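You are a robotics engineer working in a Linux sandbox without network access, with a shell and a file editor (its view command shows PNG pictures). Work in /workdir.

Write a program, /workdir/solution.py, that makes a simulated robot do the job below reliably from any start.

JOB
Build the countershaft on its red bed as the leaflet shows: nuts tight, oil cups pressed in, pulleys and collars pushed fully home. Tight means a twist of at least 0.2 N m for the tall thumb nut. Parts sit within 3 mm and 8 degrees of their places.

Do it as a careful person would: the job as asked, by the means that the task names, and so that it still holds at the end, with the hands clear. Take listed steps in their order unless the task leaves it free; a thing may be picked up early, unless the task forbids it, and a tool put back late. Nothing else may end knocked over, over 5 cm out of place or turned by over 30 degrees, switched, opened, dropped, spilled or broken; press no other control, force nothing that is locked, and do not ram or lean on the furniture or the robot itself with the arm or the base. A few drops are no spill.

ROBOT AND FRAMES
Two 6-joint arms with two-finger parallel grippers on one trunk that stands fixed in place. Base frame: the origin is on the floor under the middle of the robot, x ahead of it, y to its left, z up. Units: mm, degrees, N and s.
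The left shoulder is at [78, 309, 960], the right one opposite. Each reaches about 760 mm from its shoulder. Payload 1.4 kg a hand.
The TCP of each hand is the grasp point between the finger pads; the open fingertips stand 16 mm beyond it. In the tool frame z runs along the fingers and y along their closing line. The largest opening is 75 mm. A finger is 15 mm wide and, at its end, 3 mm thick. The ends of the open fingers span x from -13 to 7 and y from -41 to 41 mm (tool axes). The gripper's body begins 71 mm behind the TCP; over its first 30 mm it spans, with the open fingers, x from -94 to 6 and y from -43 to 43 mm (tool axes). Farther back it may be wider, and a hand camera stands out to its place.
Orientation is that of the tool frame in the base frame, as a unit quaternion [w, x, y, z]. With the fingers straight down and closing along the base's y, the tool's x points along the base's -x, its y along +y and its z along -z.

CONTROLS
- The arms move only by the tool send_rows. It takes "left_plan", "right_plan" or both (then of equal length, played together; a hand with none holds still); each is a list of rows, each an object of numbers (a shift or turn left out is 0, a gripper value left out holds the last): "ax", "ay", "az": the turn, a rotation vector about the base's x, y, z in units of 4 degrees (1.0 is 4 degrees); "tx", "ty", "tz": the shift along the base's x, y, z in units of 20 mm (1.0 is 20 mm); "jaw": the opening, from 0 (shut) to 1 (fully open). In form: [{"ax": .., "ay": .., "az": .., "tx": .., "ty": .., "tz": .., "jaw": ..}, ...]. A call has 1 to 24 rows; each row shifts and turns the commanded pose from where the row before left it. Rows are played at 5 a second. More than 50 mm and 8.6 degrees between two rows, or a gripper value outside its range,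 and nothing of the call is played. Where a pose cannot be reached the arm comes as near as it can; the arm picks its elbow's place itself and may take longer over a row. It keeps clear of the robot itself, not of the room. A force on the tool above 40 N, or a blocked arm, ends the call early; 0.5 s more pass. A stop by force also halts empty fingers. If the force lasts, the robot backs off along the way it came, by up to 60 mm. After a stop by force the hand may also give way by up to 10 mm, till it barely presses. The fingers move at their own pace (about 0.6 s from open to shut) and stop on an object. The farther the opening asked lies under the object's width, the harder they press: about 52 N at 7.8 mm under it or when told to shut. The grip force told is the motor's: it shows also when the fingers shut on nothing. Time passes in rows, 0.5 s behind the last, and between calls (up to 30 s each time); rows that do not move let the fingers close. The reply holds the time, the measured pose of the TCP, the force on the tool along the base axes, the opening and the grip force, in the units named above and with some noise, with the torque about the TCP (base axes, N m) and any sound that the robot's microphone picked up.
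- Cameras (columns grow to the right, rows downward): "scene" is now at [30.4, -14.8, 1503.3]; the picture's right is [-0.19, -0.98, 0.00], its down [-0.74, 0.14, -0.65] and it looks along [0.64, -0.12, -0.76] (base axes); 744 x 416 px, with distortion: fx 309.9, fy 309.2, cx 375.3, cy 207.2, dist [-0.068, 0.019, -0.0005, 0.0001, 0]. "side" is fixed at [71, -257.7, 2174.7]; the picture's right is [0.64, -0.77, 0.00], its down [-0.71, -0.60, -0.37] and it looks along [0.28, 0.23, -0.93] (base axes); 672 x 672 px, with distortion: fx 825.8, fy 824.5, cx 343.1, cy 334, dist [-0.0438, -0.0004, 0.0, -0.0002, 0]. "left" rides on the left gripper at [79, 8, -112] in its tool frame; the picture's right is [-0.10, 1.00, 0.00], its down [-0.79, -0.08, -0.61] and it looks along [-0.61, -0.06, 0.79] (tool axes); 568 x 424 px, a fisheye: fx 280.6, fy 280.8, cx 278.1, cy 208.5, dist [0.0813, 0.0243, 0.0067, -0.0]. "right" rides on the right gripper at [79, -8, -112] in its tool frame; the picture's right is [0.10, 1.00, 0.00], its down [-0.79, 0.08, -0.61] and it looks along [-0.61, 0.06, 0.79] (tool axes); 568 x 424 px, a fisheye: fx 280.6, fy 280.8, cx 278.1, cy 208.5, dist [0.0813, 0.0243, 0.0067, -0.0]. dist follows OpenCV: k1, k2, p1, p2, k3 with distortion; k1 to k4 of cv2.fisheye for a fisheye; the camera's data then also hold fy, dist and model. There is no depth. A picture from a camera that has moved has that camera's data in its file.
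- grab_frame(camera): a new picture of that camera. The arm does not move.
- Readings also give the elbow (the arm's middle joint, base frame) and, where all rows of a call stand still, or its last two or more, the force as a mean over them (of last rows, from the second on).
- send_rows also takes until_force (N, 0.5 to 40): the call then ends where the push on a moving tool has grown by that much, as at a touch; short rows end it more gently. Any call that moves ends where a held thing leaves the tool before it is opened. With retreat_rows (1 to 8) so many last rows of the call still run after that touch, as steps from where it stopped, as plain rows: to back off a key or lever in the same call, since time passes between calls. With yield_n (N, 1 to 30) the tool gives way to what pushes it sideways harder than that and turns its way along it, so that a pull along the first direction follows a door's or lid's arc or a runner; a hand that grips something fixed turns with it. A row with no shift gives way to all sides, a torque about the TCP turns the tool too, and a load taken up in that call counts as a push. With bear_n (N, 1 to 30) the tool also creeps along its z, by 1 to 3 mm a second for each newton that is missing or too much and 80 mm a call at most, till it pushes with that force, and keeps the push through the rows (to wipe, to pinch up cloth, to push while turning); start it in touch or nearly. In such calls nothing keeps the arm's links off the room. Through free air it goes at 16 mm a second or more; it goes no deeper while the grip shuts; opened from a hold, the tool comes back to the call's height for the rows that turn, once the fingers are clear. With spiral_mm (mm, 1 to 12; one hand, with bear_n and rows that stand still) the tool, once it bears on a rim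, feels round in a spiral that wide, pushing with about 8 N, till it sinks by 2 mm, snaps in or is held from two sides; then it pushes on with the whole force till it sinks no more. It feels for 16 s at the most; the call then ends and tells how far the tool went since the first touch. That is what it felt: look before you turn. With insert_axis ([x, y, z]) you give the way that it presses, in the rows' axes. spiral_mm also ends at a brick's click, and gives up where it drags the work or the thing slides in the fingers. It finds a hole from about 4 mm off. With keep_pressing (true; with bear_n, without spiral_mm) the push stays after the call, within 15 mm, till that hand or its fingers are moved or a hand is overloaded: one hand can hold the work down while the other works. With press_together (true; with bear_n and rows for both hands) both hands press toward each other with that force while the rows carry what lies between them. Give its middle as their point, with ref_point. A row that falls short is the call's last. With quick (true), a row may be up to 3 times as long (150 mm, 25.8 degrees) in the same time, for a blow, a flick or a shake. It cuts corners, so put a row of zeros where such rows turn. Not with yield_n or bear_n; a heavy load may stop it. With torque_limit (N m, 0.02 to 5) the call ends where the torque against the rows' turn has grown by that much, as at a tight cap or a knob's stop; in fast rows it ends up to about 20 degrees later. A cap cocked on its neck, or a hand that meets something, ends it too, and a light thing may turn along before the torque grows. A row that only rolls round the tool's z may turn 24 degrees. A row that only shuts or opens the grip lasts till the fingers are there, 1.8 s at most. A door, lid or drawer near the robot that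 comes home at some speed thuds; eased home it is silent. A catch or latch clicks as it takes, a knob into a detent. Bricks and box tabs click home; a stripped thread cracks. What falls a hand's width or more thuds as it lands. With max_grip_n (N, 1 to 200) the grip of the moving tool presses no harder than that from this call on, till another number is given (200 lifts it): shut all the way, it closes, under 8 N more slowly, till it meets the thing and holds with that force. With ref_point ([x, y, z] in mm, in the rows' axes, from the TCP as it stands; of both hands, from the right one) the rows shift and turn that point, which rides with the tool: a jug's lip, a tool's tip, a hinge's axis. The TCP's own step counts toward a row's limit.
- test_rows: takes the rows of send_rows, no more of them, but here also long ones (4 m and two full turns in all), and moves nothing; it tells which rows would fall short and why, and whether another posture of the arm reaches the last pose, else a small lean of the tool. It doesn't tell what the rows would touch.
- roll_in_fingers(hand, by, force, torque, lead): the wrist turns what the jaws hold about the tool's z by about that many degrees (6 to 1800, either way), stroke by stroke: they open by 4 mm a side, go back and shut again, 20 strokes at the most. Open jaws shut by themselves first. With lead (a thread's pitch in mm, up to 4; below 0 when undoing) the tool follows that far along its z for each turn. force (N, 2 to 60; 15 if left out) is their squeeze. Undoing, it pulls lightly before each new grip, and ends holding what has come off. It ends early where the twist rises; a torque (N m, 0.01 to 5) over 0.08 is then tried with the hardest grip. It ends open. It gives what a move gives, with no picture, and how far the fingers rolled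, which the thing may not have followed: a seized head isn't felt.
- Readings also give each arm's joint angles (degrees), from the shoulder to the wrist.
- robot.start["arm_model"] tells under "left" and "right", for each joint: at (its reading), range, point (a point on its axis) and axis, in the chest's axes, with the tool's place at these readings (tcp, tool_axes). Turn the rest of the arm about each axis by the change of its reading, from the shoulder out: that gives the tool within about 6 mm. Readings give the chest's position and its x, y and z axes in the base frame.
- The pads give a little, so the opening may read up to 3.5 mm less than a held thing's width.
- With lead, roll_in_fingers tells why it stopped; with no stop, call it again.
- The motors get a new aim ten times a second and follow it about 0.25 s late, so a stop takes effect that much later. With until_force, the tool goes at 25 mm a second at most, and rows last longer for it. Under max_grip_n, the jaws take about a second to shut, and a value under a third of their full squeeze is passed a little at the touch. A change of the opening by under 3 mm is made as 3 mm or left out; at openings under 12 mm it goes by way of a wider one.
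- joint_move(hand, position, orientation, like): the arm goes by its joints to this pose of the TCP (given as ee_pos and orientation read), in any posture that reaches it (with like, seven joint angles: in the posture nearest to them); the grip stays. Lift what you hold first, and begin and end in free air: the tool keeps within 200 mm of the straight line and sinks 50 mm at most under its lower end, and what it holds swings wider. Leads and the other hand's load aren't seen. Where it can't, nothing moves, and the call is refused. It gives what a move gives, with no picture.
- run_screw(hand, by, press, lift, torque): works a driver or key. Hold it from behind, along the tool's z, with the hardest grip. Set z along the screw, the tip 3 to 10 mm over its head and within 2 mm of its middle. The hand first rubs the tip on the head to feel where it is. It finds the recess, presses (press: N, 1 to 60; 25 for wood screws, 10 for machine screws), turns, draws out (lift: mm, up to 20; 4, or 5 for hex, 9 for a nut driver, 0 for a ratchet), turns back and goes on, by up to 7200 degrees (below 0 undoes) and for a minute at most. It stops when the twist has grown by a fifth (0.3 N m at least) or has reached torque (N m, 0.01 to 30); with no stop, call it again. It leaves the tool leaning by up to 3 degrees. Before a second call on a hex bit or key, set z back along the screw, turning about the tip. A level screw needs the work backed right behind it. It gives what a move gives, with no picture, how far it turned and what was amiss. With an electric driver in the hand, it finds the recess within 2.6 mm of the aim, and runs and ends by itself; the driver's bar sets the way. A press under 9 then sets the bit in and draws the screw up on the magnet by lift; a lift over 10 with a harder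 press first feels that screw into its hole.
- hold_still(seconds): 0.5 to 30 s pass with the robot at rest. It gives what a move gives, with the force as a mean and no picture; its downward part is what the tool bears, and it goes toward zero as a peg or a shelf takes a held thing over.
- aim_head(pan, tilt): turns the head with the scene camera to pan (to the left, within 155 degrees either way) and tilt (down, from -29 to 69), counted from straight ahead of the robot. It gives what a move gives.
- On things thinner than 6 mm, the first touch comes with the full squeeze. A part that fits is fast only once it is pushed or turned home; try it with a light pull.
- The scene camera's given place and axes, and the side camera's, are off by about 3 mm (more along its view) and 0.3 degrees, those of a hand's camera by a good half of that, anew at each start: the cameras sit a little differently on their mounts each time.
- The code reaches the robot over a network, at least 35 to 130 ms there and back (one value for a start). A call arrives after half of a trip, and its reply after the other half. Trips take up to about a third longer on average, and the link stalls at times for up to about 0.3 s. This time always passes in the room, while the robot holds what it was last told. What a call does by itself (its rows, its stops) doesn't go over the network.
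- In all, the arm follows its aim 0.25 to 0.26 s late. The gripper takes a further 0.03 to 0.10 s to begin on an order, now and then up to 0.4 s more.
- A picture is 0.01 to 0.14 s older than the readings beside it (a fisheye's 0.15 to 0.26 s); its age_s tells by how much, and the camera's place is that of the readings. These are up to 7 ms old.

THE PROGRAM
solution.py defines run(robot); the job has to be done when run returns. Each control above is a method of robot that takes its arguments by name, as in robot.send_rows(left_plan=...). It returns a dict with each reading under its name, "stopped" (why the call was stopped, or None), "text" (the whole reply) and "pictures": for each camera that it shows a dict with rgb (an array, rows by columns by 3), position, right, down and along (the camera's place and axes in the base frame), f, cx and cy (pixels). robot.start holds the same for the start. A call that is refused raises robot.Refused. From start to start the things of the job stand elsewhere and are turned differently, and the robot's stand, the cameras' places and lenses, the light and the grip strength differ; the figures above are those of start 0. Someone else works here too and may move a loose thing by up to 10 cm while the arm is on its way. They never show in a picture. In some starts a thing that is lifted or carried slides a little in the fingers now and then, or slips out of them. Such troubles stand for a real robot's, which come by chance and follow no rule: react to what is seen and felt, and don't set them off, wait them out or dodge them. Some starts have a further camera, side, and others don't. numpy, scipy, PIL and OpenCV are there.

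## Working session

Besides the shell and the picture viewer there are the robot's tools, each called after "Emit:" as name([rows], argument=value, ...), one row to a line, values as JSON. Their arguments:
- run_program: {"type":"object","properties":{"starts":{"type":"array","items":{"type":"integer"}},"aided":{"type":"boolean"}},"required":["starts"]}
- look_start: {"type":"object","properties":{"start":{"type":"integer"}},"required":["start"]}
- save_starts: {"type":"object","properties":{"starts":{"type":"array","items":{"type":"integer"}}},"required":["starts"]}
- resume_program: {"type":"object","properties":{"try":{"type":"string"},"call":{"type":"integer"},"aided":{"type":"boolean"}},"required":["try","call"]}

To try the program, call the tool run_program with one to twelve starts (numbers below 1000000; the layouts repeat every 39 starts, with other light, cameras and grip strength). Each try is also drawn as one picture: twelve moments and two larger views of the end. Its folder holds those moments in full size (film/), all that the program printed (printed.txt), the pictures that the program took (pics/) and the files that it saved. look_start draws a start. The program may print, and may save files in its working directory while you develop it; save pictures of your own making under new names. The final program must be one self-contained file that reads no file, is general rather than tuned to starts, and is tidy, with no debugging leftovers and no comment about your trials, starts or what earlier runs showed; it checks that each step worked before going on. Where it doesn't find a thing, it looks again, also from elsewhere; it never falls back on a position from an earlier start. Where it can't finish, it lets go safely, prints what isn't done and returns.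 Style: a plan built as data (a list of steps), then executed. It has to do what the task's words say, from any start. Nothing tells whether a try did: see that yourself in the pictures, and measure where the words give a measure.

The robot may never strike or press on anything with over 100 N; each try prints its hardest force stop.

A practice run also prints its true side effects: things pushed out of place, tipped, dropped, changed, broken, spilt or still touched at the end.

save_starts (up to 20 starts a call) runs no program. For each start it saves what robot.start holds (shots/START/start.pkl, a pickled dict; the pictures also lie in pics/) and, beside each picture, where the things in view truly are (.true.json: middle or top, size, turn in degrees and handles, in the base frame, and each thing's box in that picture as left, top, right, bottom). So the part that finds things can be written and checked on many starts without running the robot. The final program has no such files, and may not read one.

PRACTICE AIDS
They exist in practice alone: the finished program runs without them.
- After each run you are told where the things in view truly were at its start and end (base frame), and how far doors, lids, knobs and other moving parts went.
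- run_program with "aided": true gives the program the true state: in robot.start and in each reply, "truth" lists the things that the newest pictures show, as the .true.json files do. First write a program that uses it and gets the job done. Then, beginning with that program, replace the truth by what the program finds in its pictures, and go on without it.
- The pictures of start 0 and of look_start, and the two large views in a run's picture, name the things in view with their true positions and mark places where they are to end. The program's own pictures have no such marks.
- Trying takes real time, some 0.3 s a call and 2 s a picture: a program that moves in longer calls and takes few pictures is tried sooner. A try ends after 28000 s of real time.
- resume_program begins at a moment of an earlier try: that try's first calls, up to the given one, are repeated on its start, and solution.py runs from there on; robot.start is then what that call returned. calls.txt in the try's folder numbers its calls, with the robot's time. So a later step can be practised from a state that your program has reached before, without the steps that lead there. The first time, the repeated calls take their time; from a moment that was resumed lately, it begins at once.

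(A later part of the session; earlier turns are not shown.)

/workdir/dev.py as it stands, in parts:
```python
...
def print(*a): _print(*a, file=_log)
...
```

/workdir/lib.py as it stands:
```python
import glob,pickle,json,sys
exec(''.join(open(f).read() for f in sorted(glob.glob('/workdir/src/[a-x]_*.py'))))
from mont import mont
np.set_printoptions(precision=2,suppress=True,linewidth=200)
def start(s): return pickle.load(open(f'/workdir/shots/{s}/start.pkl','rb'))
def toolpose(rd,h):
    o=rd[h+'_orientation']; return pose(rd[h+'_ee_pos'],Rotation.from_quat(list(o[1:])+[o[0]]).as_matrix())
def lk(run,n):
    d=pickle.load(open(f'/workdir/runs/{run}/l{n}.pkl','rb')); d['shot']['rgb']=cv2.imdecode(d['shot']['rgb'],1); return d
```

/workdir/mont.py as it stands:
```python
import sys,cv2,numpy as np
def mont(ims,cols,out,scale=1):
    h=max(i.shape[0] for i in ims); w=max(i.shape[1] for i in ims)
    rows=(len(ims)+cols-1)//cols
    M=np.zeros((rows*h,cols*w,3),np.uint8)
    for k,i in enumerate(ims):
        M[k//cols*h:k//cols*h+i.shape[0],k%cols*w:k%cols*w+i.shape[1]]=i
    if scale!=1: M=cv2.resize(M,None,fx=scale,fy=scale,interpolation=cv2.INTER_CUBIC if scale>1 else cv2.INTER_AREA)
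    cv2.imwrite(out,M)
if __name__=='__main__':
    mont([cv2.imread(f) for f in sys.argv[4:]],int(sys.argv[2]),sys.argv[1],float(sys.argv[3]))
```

```bash
cd /workdir && cat src/c_vision.py
```

```text
# ---------------------------------------------------------------- fitting shapes to pictures

MATERIALS = {  # against the bench's top, in logarithms: red over green, green over blue, brightness; their spreads
    'green': ((.03, -.02, .03), (.07, .06, .35)),
    'wood': ((.39, .08, .05), (.05, .05, .35)),
    'red': ((.95, -.03, -.35), (.18, .08, .45)),
    'bronze': ((.62, .37, -.04), (.1, .13, .4)),
    'brass': ((.5, .64, -.2), (.09, .18, .35)),
    'black': ((.28, -.13, -.8), (.07, .08, .35)),
    'steel': ((.26, -.1, .15), (.06, .08, .35)),
}


class Thing:
    """Something with a shape and a pose. `match` tells how well its edges agreed when it was refined."""

    def __init__(self, kind, T, slack=0, holder=None):
        self.kind, self.shape, self.T, self.holder = kind, SHAPES[kind], T, holder
        self.match = 0.
        self.loosen(slack)

    def loosen(self, slack, frame=None):
        """Lets fits shift and turn the thing by about so much, along the axes of a frame or of the base."""
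        self.T, self.slack = rigid(self.T), np.zeros(6) + slack
        self.pivot = rigid(inv(self.T) @ (pose(self.middle) if frame is None else frame))

    def after(self, change):
        """A copy that is shifted and turned along those axes."""
        other = copy.copy(self)
        other.T = self.T @ self.pivot @ twist(change) @ inv(self.pivot)
        return other

    @property
    def middle(self):
        return apply(self.T, self.shape.centre)


class Picture:
    GAMMA = 2.2

    def __init__(self, shot, rows=None):
        self.rgb = shot['rgb'][:rows].astype(np.float32)
        self.T = rigid(pose(shot['position'], np.c_[shot['right'], shot['down'], shot['along']]))
        self.focal = np.array([shot['f'], shot.get('fy', shot['f'])])
        self.middle = np.array([shot['cx'], shot['cy']])
        self.dist = np.r_[shot.get('dist', []), np.zeros(5)][:5]
        self.fisheye = shot.get('model') == 'fisheye'
        self.light = cv2.GaussianBlur(128 * (self.rgb / 128) ** self.GAMMA, (0, 0), .6)
        self.free = np.zeros(self.rgb.shape[:2], bool)
        self.free[4:-4, 4:-4] = True
        self.maps, self.match = {}, 0.

    def project(self, points):
        k = self.dist
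        if self.fisheye:
            r = norm(points[:, :2]) + 1e-9
            angle = np.minimum(np.arctan2(r, points[:, 2]), 1.4)
            flat = points[:, :2] * (angle * np.polyval([k[3], k[2], k[1], k[0], 1], angle ** 2) / r)[:, None]
        else:
            x, y = (points[:, :2] / np.maximum(points[:, 2:], 1)).T
            q = np.minimum(x * x + y * y, 3)
            gain = np.polyval([k[4], k[1], k[0], 1], q)
            flat = np.c_[x * gain + 2 * k[2] * x * y + k[3] * (q + 2 * x * x),
                         y * gain + 2 * k[3] * x * y + k[2] * (q + 2 * y * y)]
        return flat * self.focal + self.middle

    def cells(self, pixels):
        """Rows and columns of the nearest pixels."""
        return tuple(np.clip(pixels[..., k] + .5, 0, self.free.shape[1 - k] - 1).astype(int) for k in (1, 0))

    def spots(self, points):
        return self.cells(self.project(apply(inv(self.T), points)))

    def solid(self, thing):
        return thing.shape, inv(self.T) @ thing.T

    def cover(self, clouds):
        """Marks the pixels within the hull of each cloud of points."""
        marks = np.zeros(self.free.shape, np.uint8)
        for points in clouds:
            if points[:, 2].min() > 5:
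                cv2.fillConvexPoly(marks, cv2.convexHull(np.round(self.project(points)).astype(np.int32)), 1)
        return marks > 0

    def silhouette(self, things):
        return self.cover([apply(M, slab.corners) for shape, M in map(self.solid, things) for slab in shape.slabs])

    def bench(self):
        """Marks the pixels that have the work area behind them."""
        tiles = grid(range(370, 790, 35), range(-470, 560, 35), [BENCH])[:, None] + grid((0, 35), (0, 35), [0])
        return self.cover(apply(inv(self.T), tiles))

    def without(self, marks):
        other = copy.copy(self)
        other.free = self.free & ~marks
        return other

    def stuff(self, material):
        """For each pixel, how likely it shows a material."""
        if material not in self.maps:
            looks = np.log(cv2.GaussianBlur(self.rgb, (0, 0), .8) + 8) @ [[1, 0, 1 / 3], [-1, 1, 1 / 3], [0, -1, 1 / 3]]
            top = self.spots(grid(range(400, 800, 6), range(-450, 500, 6), [BENCH]))
            top = looks[top][self.free[top]]
            looks -= np.median(top[top[:, 0] <= np.percentile(top[:, 0], 20)], 0)
            odds = {name: (1 + (((looks - mean) / spread) ** 2).sum(2) / 6) ** -4.5 / np.prod(spread)
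                    for name, (mean, spread) in MATERIALS.items()}
            total = sum(odds.values()) + 1
            self.maps.update({name: (o / total).astype(np.float32) for name, o in odds.items()})
        return self.maps[material]

    def edges(self, blur):
        """For eight directions, how clearly the colour steps that way."""
        if blur not in self.maps:
            gx, gy = (cv2.Sobel(self.light, cv2.CV_32F, k, 1 - k) / 8 for k in (1, 0))
            maps = np.array([((gx * np.cos(a) + gy * np.sin(a)) ** 2).sum(2) for a in np.arange(8) * np.pi / 8], np.float32)
            self.maps[blur] = np.array([cv2.GaussianBlur(m, (0, 0), blur) for m in (maps - maps.mean(0)) / (maps.mean(0) + 30)])
        return self.maps[blur]

    def across(self, points, tangents):
        """Pixels of edge points, the edge's normal there, and pixels for a mm of shift."""
        pixels = self.project(points)
        rate = np.stack([self.project(points + .01 * e) - pixels for e in np.eye(3)], 2) / .01
        return pixels, unit(np.einsum('nij,nj->ni', rate, tangents))[:, ::-1] * [-1, 1], rate

    def scan(self, points, tangents, frame, changes, blur):
        """How well edge points lie on the picture's edges after each small shift and turn of a frame they ride on."""
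        pixels, normals, rate = self.across(points, tangents)
        way = np.round(np.arctan2(normals[:, 1], normals[:, 0]) * 8 / np.pi).astype(int) % 8
        rates, scores = leverage(points, rate, frame).astype(np.float32), []
        for part in np.array_split(changes, 1 + len(changes) // 1000):
            cells = self.cells(pixels + np.tensordot(part.astype(np.float32), rates, (1, 2)))
            scores.append((self.edges(blur)[(way, *cells)] * self.free[cells]).sum(1))
        return np.concatenate(scores) / (len(points) + 10)

    def steps(self, pixels, normals, reach, matt):
        """The strongest steps of colour along each normal: their offsets and strengths."""
        offsets = np.arange(-np.ceil(reach) - 1, np.ceil(reach) + 1.01, .5)
        line = pixels[:, None] + offsets[:, None] * normals[:, None]
        profile = sum(cv2.remap(self.light, (line + s * normals[:, None, ::-1] * [-1, 1]).astype(np.float32), None,
                                cv2.INTER_LINEAR, borderMode=cv2.BORDER_REPLICATE) for s in (-1.2, 0, 1.2)) / 3
        slope, level = profile[:, 2:] - profile[:, :-2], norm(profile).mean(1)[:, None] + 10
        step = np.hypot(norm(np.cross(slope, profile[:, 1:-1])) * 2 / level, norm(slope) * matt[:, None])
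        step *= (200 / level) ** (1 - 1 / self.GAMMA)
        a, b, c = step[:, :-2], step[:, 1:-1], step[:, 2:]
        peak = np.where((b > a) & (b >= c), b, 0) ** 2
        at = offsets[2:-2] + .25 * np.clip((a - c) / np.minimum(a - 2 * b + c, -1e-6), -1, 1)
        best = np.argsort(-peak, 1)[:, :4]
        return np.take_along_axis(at, best, 1), np.take_along_axis(peak / (peak + 64), best, 1)

    def outline(self, shape, M, blockers=(), spacing=3.):
        """Points, tangents and mattness on the visible edges of a shape whose pose in the camera is M."""
        edges, corners = shape.edges(inv(M)[:3, 3]), apply(M, shape.corners)
        ends = self.project(corners)[edges]
        lengths = norm(ends[:, 1] - ends[:, 0]) * (corners[edges, 2].max(1) > 5) + 1e-9
        total = np.cumsum(lengths)
        at = np.arange(spacing / 2, total[-1], spacing)
        k = np.searchsorted(total, at)
        a, b = edges[k].T
        tangents = corners[b] - corners[a]
        points = corners[b] - tangents * ((total[k] - at) / lengths[k])[:, None]
        matt = np.where(np.abs(a - b) > 1, shape.matt[a], np.maximum(shape.matt[a], .5))
        clear = self.free[self.cells(self.project(points))] & (points[:, 2] > 10)
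        for other, N in [(shape, M), *blockers]:
            if clear.any():
                clear[clear] = ~other.hides(inv(N)[:3, 3], apply(inv(N), points[clear]))
        return points[clear], unit(tangents[clear]), matt[clear]


def leverage(points, rate, frame):
    """Pixels for each shift and turn of a frame that the points ride on."""
    arms = (points - frame[:3, 3])[:, None]
    return np.concatenate([rate @ frame[:3, :3], np.radians(np.cross(arms, rate)) @ frame[:3, :3]], 2)


def snap(rates, offsets, strengths, width, stiffness, drift):
    """The change that draws samples onto nearby steps of colour, against a prior, and how each matches."""
    change = np.zeros(rates.shape[1])
    for _ in range(6):
        miss = offsets - (rates @ change)[:, None]
        pull = strengths * np.exp(-.5 * (miss / width) ** 2)
        weight = pull.sum(1) + .15
        normal = (rates.T * (1 - .15 / weight)) @ rates + np.diag(stiffness)
        change += np.linalg.solve(normal, rates.T @ ((pull * miss).sum(1) / weight) - stiffness * (change + drift))
    return change, pull.max(1)


def fit(picture, things, blockers, slack, widths=(3, 2, 1.3, .9, .7)):
    """Moves the camera and the things, each within its slack, till the edges agree; tells how well they do."""
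    stiffness = 1 / np.maximum(np.concatenate([slack] + [t.slack for t in things]), 1e-3) ** 2
    drift = np.zeros(len(stiffness))
    for stage, width in enumerate(widths):
        solids = [picture.solid(t) for t in things]
        if stage % 2 == 0:
            drawn = solids
            outlines = [picture.outline(*s, [*solids[:k], *solids[k + 1:], *blockers]) for k, s in enumerate(solids)]
            owner = np.repeat(np.arange(len(things)), [len(o[0]) for o in outlines])
            if not len(owner):
                return 0.
        points = np.vstack([apply(M @ inv(N), o[0]) for (_, M), (_, N), o in zip(solids, drawn, outlines)])
        pixels, normals, rate = picture.across(points, np.vstack([o[1] for o in outlines]))
        rate, rates = normals[:, None] @ rate, np.zeros((len(owner), len(things) + 1, 6))
        rates[:, 0] = -leverage(points, rate, np.eye(4))[:, 0]
        for k, thing in enumerate(things):
            rates[owner == k, k + 1] = leverage(points[owner == k], rate[owner == k], solids[k][1] @ thing.pivot)[:, 0]
        steps = picture.steps(pixels, normals, 2.5 * width, np.concatenate([o[2] for o in outlines]))
        change, match = snap(rates.reshape(len(owner), -1), *steps, width, stiffness, drift)
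        drift += change
        picture.T = picture.T @ twist(change[:6])
        for k, thing in enumerate(things):
            thing.T = thing.after(change[6 * k + 6:6 * k + 12]).T
    return match.sum() / (len(match) + 5)


def refine(thing, views, widths=(2, 1.3, .9, .7)):
    """A copy of a thing, moved within its slack till its edges agree with pictures, each with what blocks it there."""
    thing, drift = copy.copy(thing), np.zeros(6)
    for width in widths:
        samples = []
        for picture, blockers in views:
            shape, M = picture.solid(thing)
            points, tangents, matt = picture.outline(shape, M, blockers)
            if len(points):
                pixels, normals, rate = picture.across(points, tangents)
                samples.append((leverage(points, normals[:, None] @ rate, M @ thing.pivot)[:, 0],
                                *picture.steps(pixels, normals, 2.5 * width, matt)))
        if not samples:
            thing.match = 0.
            break
        change, match = snap(*map(np.concatenate, zip(*samples)), width, 1 / np.maximum(thing.slack, 1e-3) ** 2, drift)
        thing, drift = thing.after(change), drift + change
        thing.match = match.sum() / (len(match) + 5)
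    return thing


def seek(picture, guesses, changes, blockers, count=3, blur=1.3):
    """Tries each guess after each of the changes, and gives the best few, refined, the best first."""
    tries = []
    for guess in guesses:
        shape, M = picture.solid(guess)
        scores = picture.scan(*picture.outline(shape, M, blockers, 4)[:2], M @ guess.pivot, changes, blur)
        tries.append((scores.max(), guess.after(changes[scores.argmax()])))
    best = [refine(thing, [(picture, blockers)]) for _, thing in sorted(tries, key=lambda t: -t[0])[:count]]
    return sorted(best, key=lambda t: -t.match)


def register(picture, things):
    """Brings a camera pose that is far off near enough for fitting."""
    points, tangents, _ = map(np.concatenate, zip(*(picture.outline(*picture.solid(t), spacing=8) for t in things)))
    frozen, start, results = [Thing(t.kind, t.T) for t in things], picture.T, []
    changes = grid([0], [0], (-12, 0, 12), np.arange(-9, 9.1, .5), np.arange(-9, 9.1, .5), (-6, -3, 0, 3, 6))
    scores = picture.scan(points, tangents, np.eye(4), changes, 2)
    for _ in range(3):
        best = changes[scores.argmax()]
        scores[norm((changes - best)[:, 3:5]) < 1.6] = -1
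        picture.T = start @ inv(twist(best))
        results.append((fit(picture, frozen, [], (15, 15, 15, 4, 4, 4), (5, 4, 3, 2)), picture.T))
    picture.T = max(results, key=lambda r: r[0])[1]
```

```bash
cd /workdir && cat runs/045_start12/printed.txt | cut -c1-170; grep "^==" runs/045_start12/log.txt | sed 's/ \+/ /g' | cut -c1-200 | head -20; ls runs/045_start12 | grep -v "^l[0-9]\|^o[0-9]" | tr '\n' ' '
```

```text
drops [0, 1, 2, 10]
TROUBLE left lower shell c 44 look 16 DROPPED
TROUBLE right lower shell c 166 look 54 DROPPED
TROUBLE right lower shell c 626 look 235 the shell does not come to lie so that it can be fitted
TROUBLE right lower shell c 1099 look 415 the shell does not come to lie so that it can be fitted
TROUBLE right lower shell c 1413 look 534 stopped in row 6 (right hand): the held thing left the tool; the commanded pose is now the
TROUBLE right lower shell c 1897 look 714 the shell does not come to lie so that it can be fitted
GAVE UP right lower shell
end: real 3329 cpu 779 calls 1900 pics 714 MB 482
== left lower shell left score -5.1 [471.56 212.28 764.65] z [ 0.59 -0. -0.81] [ 0.59 -0.05 -0.81] stop None c 29 t 43.1
== left lower shell left score -11.8 [ 470.23 -152.43 764.65] z [ 0.74 -0. -0.67] [ 0.74 -0.06 -0.67] stop None c 117 t 234.7
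== right lower shell left score -13.0 [536.57 211.14 760.25] z [-0. -0.17 -0.98] [-0.01 -0.17 0.98] stop [449. 420. 740.] c 152 t 286.6
== right lower shell right score -14.2 [ 535.28 -152.79 760.25] z [ 0. 0.17 -0.98] [0.01 0.17 0.98] stop [ 449. -360. 740.] c 227 t 420.7
== right lower shell right score -14.2 [ 451.08 -360. 748.18] z [-0. 0.17 -0.98] [0.02 0.17 0.99] stop [ 449.04 -359.97 740.13] c 304 t 550.5
== right lower shell right score -14.2 [ 447.66 -358.12 748.2 ] z [-0. 0.17 -0.98] [0.01 0.17 0.99] stop [ 449.02 -359.94 740.15] c 379 t 679.6
== right lower shell right score -14.3 [ 450.03 -361.5 748.12] z [-0. 0.17 -0.98] [0.02 0.17 0.99] stop [ 449.02 -359.96 740.12] c 455 t 808.2
== right lower shell right score -13.4 [ 449.88 -358.72 748.58] z [-0. 0.17 -0.98] [0.02 0.17 0.99] stop [ 449.03 -359.95 740.17] c 530 t 935.6
== right lower shell right score -13.4 [ 449.94 -359.46 748.77] z [ 0. 0.17 -0.98] [0.02 0.17 0.99] stop [ 449.03 -359.94 740.17] c 606 t 1063.2
== right lower shell right score -13.5 [ 450.62 -360.13 748.51] z [ 0.17 -0. -0.98] [-0.16 0. 0.99] stop [ 449.09 -359.93 740.31] c 685 t 1196.8
== right lower shell right score -15.0 [ 448.89 -360.11 747.75] z [ 0.17 -0. -0.98] [-0.16 0. 0.99] stop [ 449.11 -359.93 740.36] c 764 t 1321.9
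== right lower shell right score -15.2 [ 446.75 -359.89 747.67] z [ 0.17 -0. -0.98] [-0.16 0. 0.99] stop [ 449.11 -359.89 740.42] c 842 t 1445.0
== right lower shell right score -15.0 [ 448.52 -360.55 747.75] z [ 0.17 0. -0.98] [-0.16 0. 0.99] stop [ 449.12 -359.93 740.39] c 920 t 1568.1
== right lower shell right score -13.4 [ 448.49 -358.98 748.8 ] z [ 0.17 -0. -0.98] [-0.16 0. 0.99] stop [ 449.12 -359.92 740.39] c 997 t 1689.2
== right lower shell right score -14.2 [ 449.1 -359.38 748.16] z [ 0.17 -0. -0.98] [-0.16 0. 0.99] stop [ 449.13 -359.93 740.38] c 1074 t 1810.9
== right lower shell right score -15.3 [ 448.52 -358.28 748.03] z [-0. -0.17 -0.98] [ 0. -0.18 0.98] stop [ 449.13 -359.93 740.41] c 1158 t 1942.4
== right lower shell right score -15.8 [ 448.83 -358.99 747.79] z [-0. -0.17 -0.98] [ 0. -0.19 0.98] stop [ 449.14 -359.89 740.49] c 1238 t 2074.3
== right lower shell right score -16.1 [ 449.82 -360.98 747.54] z [-0. -0.26 -0.97] [-0. -0.27 0.96] stop [ 449.15 -359.91 740.48] c 1317 t 2205.1
== right lower shell right score -16.1 [ 448.12 -358.78 747.38] z [-0. -0.26 -0.97] [-0.01 -0.27 0.96] stop [ 449.12 -359.92 740.4 ] c 1399 t 2339.4
== right lower shell left score -17.6 [505.48 362.68 760.25] z [ 0.66 0.24 -0.71] [-0.7 0.06 0.71] stop [449. 420. 740.] c 1474 t 2466.3
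calls.txt film film.png log.txt pics printed.txt s0.ck solution.py stock.ck t1099.ck t1413.ck t166.ck t1897.ck t44.ck t626.ck 
```

```bash
cd /workdir && sed -n 60,197p src/b_shapes.py
```

```text
class Shape:
    """A solid made of slabs, with the edges that a camera would see."""

    def __init__(self, slabs):
        self.slabs = slabs
        self.corners = np.vstack([s.corners for s in slabs])
        self.matt = np.concatenate([np.full(len(s.corners), s.matt) for s in slabs])
        sharp, smooth, first = [], [], 0
        for slab in slabs:
            for k, loop in enumerate(slab.loops):
                n = len(loop)
                here = first + np.arange(n)
                after, before = np.roll(here, -1), np.roll(here, 1)
                along = unit(np.roll(loop, -1, 0) - loop)
                soft = (along * np.roll(along, 1, 0)).sum(1) > .95
                for end, level in enumerate((slab.low, slab.high)):
                    goes_on = k and any(len(s.loops) > 1 and (s.high, s.low)[end] == level for s in slabs)
                    if slab.rims[end] and not goes_on:
                        sharp += zip(here + end * n, after + end * n)
                sharp += zip(here[~soft], here[~soft] + n)
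                if k == 0:
                    smooth += zip(here[soft], here[soft] + n, before[soft], after[soft])
                first += 2 * n
        once = {tuple(np.round((self.corners[a] + self.corners[b]) * 10)): (a, b) for a, b in sharp}
        self.sharp = np.array(list(once.values()))
        self.smooth = np.array(smooth, int).reshape(-1, 4)
        self.centre = (self.corners.min(0) + self.corners.max(0)) / 2
        self.radius = norm(self.corners - self.centre).max()

    def edges(self, eye):
        a, b, before, after = (self.corners[self.smooth[:, k]] for k in range(4))
        across = np.cross(b - a, eye - a)
        grazed = ((before - a) * across).sum(1) * ((after - a) * across).sum(1) > 0
        return np.vstack([self.sharp, self.smooth[grazed, :2]])

    def hides(self, eye, points):
        rays = points - eye
        t = np.clip(rays @ (self.centre - eye) / (rays * rays).sum(1), 0, 1)
        near = norm(eye + t[:, None] * rays - self.centre) < self.radius
        if near.any():
            near[near] = np.any([slab.hides(eye, points[near]) for slab in self.slabs], 0)
        return near

    def points(self):
        """Points all along the edges."""
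        ends = self.corners[np.vstack([self.sharp, self.smooth[:, :2]]).T]
        return np.unique(np.linspace(*ends, 9).reshape(-1, 3).round(), axis=0)

    def field(self):
        """The corner of a grid of 1 mm round the solid, and the distance to the solid in each cell."""
        low = np.floor(self.corners.min(0)) - 16
        empty = np.ones(np.ptp(self.corners, axis=0).astype(int) + 34, bool)
        for slab in self.slabs:
            cells, corner = empty.transpose(slab.order), low[slab.order]
            cut = np.zeros(cells.shape[1::-1], np.uint8)
            cv2.fillPoly(cut, [np.round(loop - corner[:2]).astype(np.int32) for loop in slab.loops], 1)
            cells[cut.T > 0, round(slab.low - corner[2]):round(slab.high - corner[2]) + 1] = False
        return low, ndimage.distance_transform_edt(empty).astype(np.float32)

    def distance(self, points):
        low, cells = self.field
        index = np.clip(points - low + .5, 0, np.array(cells.shape) - 1).astype(int)
        return cells[index[..., 0], index[..., 1], index[..., 2]]


def block(x0, x1, y0, y1, top):
    return Slab('z', 0, top, [(x0, y0), (x1, y0), (x1, y1), (x0, y1)])


def lathe(axis, profile, bore=None, centre=(0, 0), **looks):
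    holes = [circle(bore, centre)] if bore else []
    return [Slab(axis, h0, h1, circle(r0, centre), holes, circle(r1, centre), **looks)
            for (h0, r0), (h1, r1) in zip(profile, profile[1:]) if h1 > h0]


def wheel(half_profile, bore=None, **looks):
    return lathe('y', [(-h, r) for h, r in half_profile[::-1]] + half_profile, bore, **looks)


BENCH, BENCH_EDGE = 740., 365.
PEDESTAL, AXIS, STUD, STUD_TOP = 55., 66., 30., 92.
EAR, CAP_TOP, NUT_TOP, CUP_TOP = 12., 26., 29.1, 31.
SHOULDER, SHAFT_END = 73.4, 124.


def bed_slabs():
    side = np.vstack([[(-45.9, 15.5), (45.9, 15.5), (41.25, 65.9)], arc(14.2, 0, -180, 17, (0, 65.9)), [(-41.25, 65.9)]])
    slabs = [block(-54.4, 54.4, -84.7, 84.7, 15.5)]
    for y in (-PEDESTAL, PEDESTAL):
        slabs.append(Slab('y', y - 13.95, y + 13.95, side))
        for x in (-STUD, STUD):
            slabs += lathe('z', [(AXIS, 3.7), (91.2, 3.7)], centre=(x, y), rims=(True, False), matt=.12)
            slabs += lathe('z', [(91.2, 3), (91.9, 3)], centre=(x, y), rims=(False, True))
    return slabs


def cap_slabs():
    right = [(41, 0), (41, EAR), (20.5, EAR), (13.25, 25.9)]
    side = np.vstack([right, [(-x, z) for x, z in right[::-1]], arc(14.4, 180, 0, 17)])
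    holes = [(-STUD, EAR, 4.4), (STUD, EAR, 4.4), (0, 25.9, 3.15)]
    return [Slab('y', -13.95, 13.95, side)] + [
        Slab('z', z - .01, z, circle(r, (x, 0)), rims=(False, True)) for x, z, r in holes]


def shell_slabs():
    def half(outer, inner):
        return np.vstack([arc(outer, 0, -180, 19), arc(inner, -180, 0, 19)])
    return [Slab('y', -17.4, -14.55, half(17.5, 10.2), rims=(True, False)),
            Slab('y', -14.55, 14.55, half(13.9, 10.2), rims=(False, False), matt=.5),
            Slab('y', 14.55, 17.4, half(17.5, 10.2), rims=(False, True))] + [
        Slab('y', y - .005, y + .005, half(17.5, 13.9), rims=(True, False)) for y in (-14.55, 14.55)]


SHAPES = {kind: Shape(slabs) for kind, slabs in {
    'bed': bed_slabs(),
    'cap': cap_slabs(),
    'shell': shell_slabs(),
    'shaft': wheel([(36.35, 12), (36.35, 9.85), (73.3, 9.85), (73.3, 7.85), (123, 7.85)], matt=.15),
    'nut': lathe('z', [(0, 7.2), (17.1, 7.2), (17.1, 12.3), (NUT_TOP, 12.3)], 4.3),
    'oil cup': lathe('z', [(0, 3), (6.7, 3), (6.7, 5), (12.5, 5), (12.5, 7.95), (26.8, 8.05)], rims=(True, False), matt=.5)
    + lathe('z', [(26.8, 8.5), (29.6, 8.5)], rims=(False, False), matt=.5)
    + lathe('z', [(29.6, 8.5), (30.6, 7.6)], rims=(False, True), matt=.5),
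    'spacer': wheel([(4.7, 12.95)], 8.1),
    'collar': wheel([(6, 15.2)], 8.2),
    'vee pulley': wheel([(3.15, 19.25), (6.45, 28.75), (9.75, 28.75)], 8.3),
    'flanged pulley': wheel([(12.2, 21.7), (12.2, 26.65), (14.7, 26.65)], 10),
    'blocks': [block(6 * a, 14 * a, -10, 10, 11) for a in (-1, 1)],
    'peg': lathe('z', [(0, 3.5), (8, 3.5)]),
    'socket': lathe('z', [(0, 8), (8, 8)]),
    'chocks': [block(-15, 15, -9, 9, 5.4)],
    'tray': [block(-139.65, 139.65, -104.55, 104.55, 11.5)],
    'rest': [block(-29.6, 29.6, -99.55, 99.55, 11.4)] + [
        block(4.6 * a, 15.8 * a, 50.3 * b, 62.9 * b, 26.6) for a in (-1, 1) for b in (-1, 1)],
}.items()}
```

```bash
cd /workdir && for r in runs/04[1-5]_* runs/037_start25; do [ $r = runs/045_start12 ] && continue; grep -H -A1 "^==.*shell.*stop \[" $r/log.txt | grep "==" | sed 's/ \+/ /g; s/runs\///; s/log.txt//' | cut -c1-170; done; python3 - <<'E'
from off import *
for n in (15,16,17,18,19,20,25):
    try:
        d=lk('045_start12',n); print(n,d['call'],[(x['name'],np.round(x['centre']).tolist(),x['tilt']) for x in d['truth'] if 'lower' in x['name'] or 'bed' in x['name']])
    except Exception as e: print(e)
E
```

```text
045_start10/:== right lower shell left score -34.1 [564.82 109.05 748.87] z [ 0.3 -0.25 -0.92] [ 0. 0.34 -0.94] stop [435. 36. 757.5] c 90 t 163.8
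045_start10/:== right upper shell right score -21.0 [630.07 -87.99 748.75] z [ 0.24 0.66 -0.71] [ 0.7 -0.09 -0.71] stop [447. 144. 740.] c 241 t 413.7
045_start13/:== right lower shell right score -37.8 [ 535.39 -144.65 760.25] z [ 0.74 0. -0.67] [-0.74 0.01 0.67] stop [429.16 -84.16 757.43] c 89 t 163.2
045_start13/:== right lower shell right score -38.1 [ 482.58 -137.22 762.68] z [ 0.71 0.05 -0.71] [-0.67 0.01 0.74] stop [429.16 -84.16 757.43] c 113 t 233.1
045_start3/:== right lower shell left score -35.5 [574.36 129.35 747.93] z [ 0.28 0.04 -0.96] [ 0.45 0.04 -0.89] stop [425. 12. 757.5] c 81 t 163.5
045_start6/:== right lower shell right score -40.6 [ 535.39 -148.6 760.25] z [ 0.67 -0. -0.74] [-0.67 -0.06 0.74] stop [437.16 -82.16 757.43] c 84 t 156.0
15 39 [('countershaft bed', [637.0, 33.0, 786.0], 0)]
16 41 [('countershaft bed', [637.0, 33.0, 786.0], 0)]
17 51 [('countershaft bed', [637.0, 33.0, 786.0], 0)]
18 53 [('countershaft bed', [637.0, 33.0, 786.0], 0)]
19 55 [('countershaft bed', [637.0, 33.0, 786.0], 0)]
20 58 [('countershaft bed', [637.0, 33.0, 786.0], 0)]
25 70 [('countershaft bed', [637.0, 33.0, 786.0], 0)]
```

```bash
cd /workdir && R=runs/045_start12; python3 mont.py v/m.jpg 2 0.45 $R/o17.jpg $R/o18.jpg $R/o19.jpg $R/o20.jpg; grep -A45 "CHECKPOINT t44 " $R/log.txt | sed 's/ \+/ /g' | cut -c1-150
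```

```text
CHECKPOINT t44 call 44 clock 95.2 real 225
 cand bed 1.66 [642.7 31.6 786. ] [ 0. -0. 1.] 0 taken
 cand tray 1.69 [ 574.4 -221.6 745.7] [-0. 0. 1.] 0 taken
 cand tray 1.68 [575.9 279.2 745.8] [ 0. -0. 1.] 0 taken
 cand rest 1.13 [455.2 23.1 753.3] [-0. -0. 1.] 0 taken
 furniture bed [ 0.1 0.3 0. 0. 0. -0. ]
 furniture tray [-0.3 -0.7 0. 0. -0. -0. ]
 furniture tray [-0.1 -0. 0. -0. 0. 0.2]
 furniture rest [-4.3 -0.2 -0. -0. 0. 3.1]
 look 17 c51 l m0.78 d [ 0.5 1.2 -1.6 0.2 0.1 0.2] p 1.0
 gauge shell 0.48 0.43 [-0.28 -1.56 -1.2 -0.6 -5.16 -2.22]
 look 18 c53 l m0.82 d [ 0.1 1. 0.4 0.2 -0.1 0.3] p -1.0
 gauge shell 0.29 0.3 [-0.17 -1.01 -0.1 -0.02 -0.75 -1.04]
 look 19 c55 l m0.79 d [ 0.2 -0.6 -0.7 -0.3 0.1 -0.3] p 1.0
 look 20 c58 l m0.78 d [-0.2 -0.1 0.1 -0. 0.1 -0. ] p -1.0
 look 21 c60 l m0.78 d [ 0.4 0.1 1. 0. -0.2 0.1] p 1.0
 look 22 c63 r m0.79 d [-0.7 -0.7 -2.8 -0.1 0.3 0.3] p 1.0
 look 23 c65 r m0.79 d [-0.6 -0.7 0. -0.1 -0.1 0. ] p 1.0
 look 24 c68 l m0.78 d [-0.8 -0.1 -0.6 -0.1 0.1 -0.1] p 1.0
 look 25 c70 l m0.79 d [ 0.7 0. -0.1 0. -0.1 0. ] p 0.9
 look 26 c72 l m0.78 d [ 1.1 0. 0.6 0.1 -0.3 -0. ] p 1.0
 look 27 c75 r m0.83 d [-0. -0.5 0.1 0. -0.2 0. ] p 1.0
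 look 28 c77 r m0.77 d [ 0.3 1.3 -0.1 0.1 0.2 -0.1] p -1.0
 look 29 c80 l m0.83 d [ 0.4 0.4 0.3 -0.3 -0.1 0.1] p 0.7
 look 30 c83 r m0.81 d [ 0.1 0.1 0.7 0.1 -0.1 0. ] p 1.0
 look 31 c86 l m0.80 d [-1.8 -1. -1.9 -0.2 0.3 -0.2] p 1.0
 look 32 c88 l m0.80 d [-0.2 -0.4 0.2 0.1 -0. 0.1] p -0.9
 look 33 c91 r m0.79 d [ 1.4 0.2 -0.5 -0.1 -0.1 0. ] p 1.0
 look 34 c94 l m0.82 d [ 1.5 0.4 0.4 -0.1 -0.3 0. ] p 1.0
 look 35 c97 r m0.83 d [-1. 0.2 -0.4 0.3 0.2 0. ] p 1.0
 look 36 c99 r m0.82 d [ 1.5 0.1 0.7 -0.1 -0.4 0. ] p 1.0
 look 37 c102 l m0.78 d [-1.2 -1.1 -2.1 0.1 0.3 0.3] p 1.0
 look 38 c104 l m0.83 d [-0.5 0.1 0.4 -0.1 0. -0.1] p -1.0
 look 39 c107 r m0.79 d [-0.1 0.2 -0.3 0.2 -0.1 -0.1] p 1.0
 look 40 c110 l m0.85 d [ 1.7 0.7 0.8 0. -0.3 0. ] p -1.0
 look 41 c113 r m0.74 d [-0.8 0.9 -1.6 0.1 0.3 0.1] p 1.0
 look 42 c115 r m0.79 d [ 0.7 -0.4 0.2 0.1 -0.1 0. ] p -1.0
 look 43 c117 r m0.80 d [ 1.1 -0.3 -0.1 0. -0.3 0. ] p -1.0
== left lower shell left score -11.8 [ 470.23 -152.43 764.65] z [ 0.74 -0. -0.67] [ 0.74 -0.06 -0.67] stop None c 117 t 234.7
 look 44 c122 l m0.75 d [ 0.9 2.4 -1.1 0.6 0.2 -0.1] p -1.0
 found 0.64 [ 0.4 -0.1 0.1 -0. 0.1 0.1] 0.67 [ 0.5 -0.1 0. -0. 0.1 0.1]
 look 45 c124 l m0.69 d [-0.4 -0.6 -0.2 0.1 0.1 0. ] p -1.0
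 take shell [ 0.6 -0.5 0.8 -0.2 -0.1 -0. ] c 129
 look 46 c131 l m0.72 d [-0.2 0.1 -0.4 0. 0. 0.1] p 1.0
 opening 34.6 55.1 off [-0.1 -0.1 -0.4 0.1 0. 0.1]
 grip 0.66 0.75 [-1.9 -0.1 -0.3 0. 5.9 0. ]
```

View /workdir/v/m.jpg

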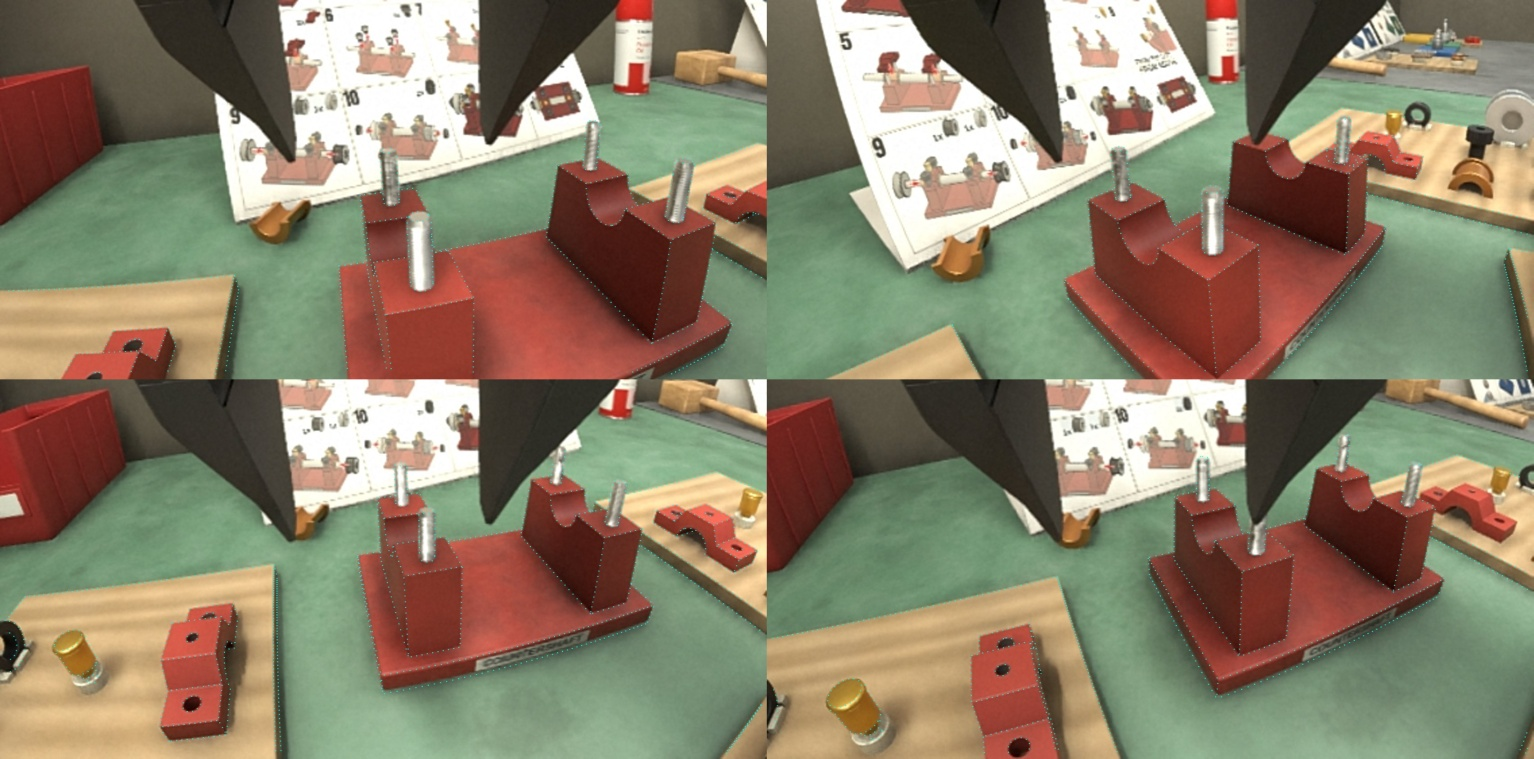

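```bash
cd /workdir && sed -n 1,196p src/a_math.py | grep -v "^$" | sed -n 1,30p; sed -n '/^class Chain/,$p' src/a_math.py; cat plancheck.py | head -50; cat mcf.py
```

```text
"""Builds the countershaft on its bed.
Lengths are in mm, angles in degrees, forces in N. A pose is a 4 x 4 matrix. In the frame of the
bed and of every part, y runs along the shaft and z points up.
"""
import collections
import contextlib
import copy
import functools
import itertools
import cv2
import numpy as np
from scipy import ndimage
from scipy.spatial.transform import Rotation
SIDES = {'left': 1, 'right': -1}
UP = np.array([0., 0, 1])
NEVER = -np.inf
class Trouble(Exception):
    """A step did not come out as it should."""
class Blocked(Trouble):
    """The robot gave up a move because the arm stayed too far behind its order."""
# ---------------------------------------------------------------- poses
def pose(place=(0, 0, 0), axes=None):
    T = np.eye(4)
    T[:3, 3] = place
    if axes is not None:
        T[:3, :3] = axes
    return T
def shift(x=0., y=0., z=0.):
    return pose((x, y, z))
def turn(x=0., y=0., z=0.):
class Chain:
    """The joints of one arm."""
    JOINTS = [0, 1, 3, 4, 5, 6]

    def __init__(self, start, hand):
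        model = start['arm_model'][hand]
        chest = rigid(pose(start['chest position'], np.transpose(start['chest axes'])))
        self.rest, self.limits, axes, points = (
            np.array(model[key], float)[self.JOINTS] for key in ('at', 'range', 'axis', 'point'))
        self.limits[2, 0] = 16  # the elbow is never straightened
        self.axes = unit(axes @ chest[:3, :3].T)
        self.points = apply(chest, points)
        self.tool = chest @ rigid(pose(model['tcp'], np.transpose(model['tool_axes'])))

    def bent(self, flaws):
        """This chain with its joints' zeros, its base's place and turn, and its tool's place off by flaws."""
        other, base = copy.copy(self), shift(*self.points[0]) @ twist(flaws[6:12]) @ shift(*-self.points[0])
        other.rest, other.tool = self.rest - flaws[:6], base @ self.tool @ shift(*flaws[12:])
        other.axes, other.points = self.axes @ base[:3, :3].T, apply(base, self.points)
        return other

    def rates(self, q):
        """The tool's shift and turn for a unit of each flaw."""
        T, J = self.forward(q)
        base = np.eye(6)
        base[:3, 3:] = np.radians(np.cross(np.eye(3), T[:3, 3] - self.points[0])).T
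        return np.hstack([J, base, np.eye(6, 3) @ T[:3, :3]])

    def forward(self, q):
        """The tool's pose, and its shift and turn for a degree of each joint."""
        T, axes, points = np.eye(4), np.empty((6, 3)), np.empty((6, 3))
        for k in range(6):
            axes[k], points[k] = T[:3, :3] @ self.axes[k], apply(T, self.points[k])
            R = cv2.Rodrigues(self.axes[k] * np.radians(q[k] - self.rest[k]))[0]
            T = T @ pose(self.points[k] - R @ self.points[k], R)
        T = T @ self.tool
        return T, np.vstack([np.radians(np.cross(axes, T[:3, 3] - points)).T, axes.T])

    def at(self, q):
        return self.forward(q)[0]

    def angles(self, goals):
        """Joint angles for an array of poses, to about a degree. Out of reach, the elbow's is 0."""
        mirror = np.where([1, 0, 0, 0, 1, 1], -np.sign(self.axes[0, 2]), 1)
        down, side, _, _, fore, roll = self.axes * mirror[:, None]
        base = inv(pose(self.points[0], np.c_[np.cross(down, side), side, -down]))
        wrist = self.points[5] + roll * ((self.points[4] - self.points[5]) @ roll)
        shoulder, *links = np.diff(apply(base, [*self.points[:4], wrist]) @ [1, 0, 1j])
        before, after = np.c_[fore, side, np.cross(fore, side)], np.c_[fore, np.cross(roll, fore), roll]
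        change = base @ goals.reshape(-1, 4, 4) @ inv(self.tool)
        x, y, z = (change @ [*wrist, 1]).T[:3]
        yaw = np.arctan2(y, x)
        R = (base[:3, :3] @ before).T @ Rotation.from_euler('z', -yaw[:, None]).as_matrix() @ change[:, :3, :3] @ after
        pitch, swing = np.arctan2(R[:, 0, 2], R[:, 2, 2]), np.arcsin(side @ roll) - np.arcsin(R[:, 1, 2].clip(-1, 1))
        span = np.hypot(x, y) + 1j * z - links[2] * np.exp(-1j * pitch) - shoulder
        upper, lower, far = abs(links[0]), abs(links[1]), np.abs(span)
        arm = upper * span / far * np.exp(1j * np.arccos(((upper ** 2 + far ** 2 - lower ** 2) / (2 * upper * far)).clip(-1, 1)))
        first, second = np.angle(links[0] / arm), np.angle(links[1] / (span - arm))
        turns = [-yaw, first, second - first, pitch - second, swing, np.arctan2(R[:, 1, 0], R[:, 1, 1])]
        q = self.rest + mirror * np.degrees(turns).T
        middle = self.limits.mean(1)
        return ((q - middle + 180) % 360 - 180 + middle).reshape(*goals.shape[:-2], 6)

    def solve(self, goal, q=None, margin=2.5):
        """Exact joint angles for a pose, or for the nearest one that keeps the joints a margin off their ends."""
        low, high = self.limits.T + [[margin], [-margin]]
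        q = np.clip(self.angles(goal) if q is None else q, low, high)
        for _ in range(40):
            T, J = self.forward(q)
            for _ in range(3):
                step = np.linalg.solve(J.T @ J + .002 * np.eye(6), J.T @ gap(T, goal))
                J = J * np.where(step < 0, q > low, q < high)
            size = np.abs(step).max()
            q = np.clip(q + step * 20 / max(size, 20), low, high)
            if size < .003:
                break
        return q

    def room(self, q):
        """How far the nearest joint is from its end."""
        return np.minimum(q - self.limits[:, 0], self.limits[:, 1] - q).min(-1)

    def ease(self, goals):
        """How well poses are reached: 0 if with room to spare, less if barely, NEVER if not."""
        q = self.angles(goals)
        spare = np.minimum(self.room(q) - 14, (q[..., 2] - 50) * .4)
        return np.where(spare > -10, np.minimum(spare, 0) / 3, NEVER)
from off import *
import time,builtins
def scene(n):
    b=Bench(Fake(n)); b.robot.clock=0; x,y,w=BEDS[n]
    bed=b.placed['bed']=Thing('bed',shift(x,y,740)@turn(z=w),STILL)
    t=[t for t in truth_of(n) if 'stepped' in t['name']][0]; S=lambda z:shift(*t['centre'][:2],z)@turn(z=t['yaw']+90)
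    b.things=[bed,Thing('shaft',S(773.9),STILL),Thing('rest',S(740),STILL),Thing('tray',shift(570,280,740),STILL),Thing('tray',shift(570,-220,740),STILL)]
    for k,*p in TRAYL:
        kind=k.replace('lower ','').replace('upper ',''); T=shift(*p)@turn(y=180*('upper' in k)); b.things.append(Thing(kind,T,STILL))
        h=KINDS[kind].kit['upper' in k][2]
        if h: b.holders.append(Thing(h,shift(*p[:2],751.5)))
    return b
def tilt(T): return np.degrees(np.arccos(np.clip(-T[2,2],-1,1)))
def place(b,step,r):
    r.thing.T=Seat(b,step).at(); b.placed[step.name]=r.thing; b.busy=r.arm
if __name__=='__main__':
  for n in [int(x) for x in sys.argv[1:]] or [0,1,5,18,22,25]:
    b=scene(n); out=[]; t0=time.time()
    for step in PLAN:
        seat=Seat(b,step)
        for _ in range(3):
            r=choose_route(b,seat,0); E=seat.at()@r.hold.T; P=r.start@r.hold.T
            o='%s %s%s %.0f t%d/%d%s'%(step.kind[:3],r.arm.hand[0],'*' if (r.thing.middle[1]-30)*r.arm.side<-60 else '',r.score,tilt(P),tilt(E),'^' if E[2,0]>.1 else '')
            if r.stop is None: break
            out.append(o+' STOP %s'%r.stop[:3,3].round()); r.thing.T=r.stop
        place(b,step,r)
        if step.kind=='nut': a,h,f,l=widest_sweep(b,seat); o+=' sw%s%d/%d'%(a.hand[0],tilt(h),f-l)
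        if step.put in (slide_on,set_cup):
            op,pk=pokes(step.kind); c,p=map(np.array,zip(*pk)); o+=' pk%.1f'%max((rate(b,a,seat.at()@p,op,1,[pose(-20*seat.way)],r.thing)-c).max() for a in b.arms.values())
        out.append(o)
    print(n,BEDS[n],'%.0fs'%(time.time()-t0),' | '.join(out))
import sys; pat=sys.argv[1:]; sys.argv=['',0,0]
from mc import *
for f in sorted(glob.glob('v/fail_*.pkl')):
    n,k,T=pickle.load(open(f,'rb'))
    if pat and PLAN[k].kind.split()[-1] not in pat: continue
    b,t,seat=state(n,k); t.T=T; t0=time.time()
    b.things=[x for x in b.things if x is t or x.kind!=t.kind or x in b.placed.values()]
    pick=[suit(b,a,t,T,TIGHT,4)[1].max().round() for a in b.arms.values()]
    try: R=choose_route(b,seat,0); res=('FETCH' if R.hold.cost==0 and R.spare==TIGHT and R.stop is not None and R.start is t.T else 'ok')+' %.0f'%R.score
    except Trouble: res='FAIL'
    builtins.print(res,f[7:-4],t.kind,'up',T[2,:3].round(1),'k',k,'n',n,t.middle.round(),apply(inv(b.placed['bed'].T),t.middle).round()[:2],'pick',*pick,'spots',*[p.round()[:2] for p,_ in free_spots(b,t)][:3*(max(pick)>NEVER and res=='FAIL')],'%.0fs'%(time.time()-t0),flush=True)
```

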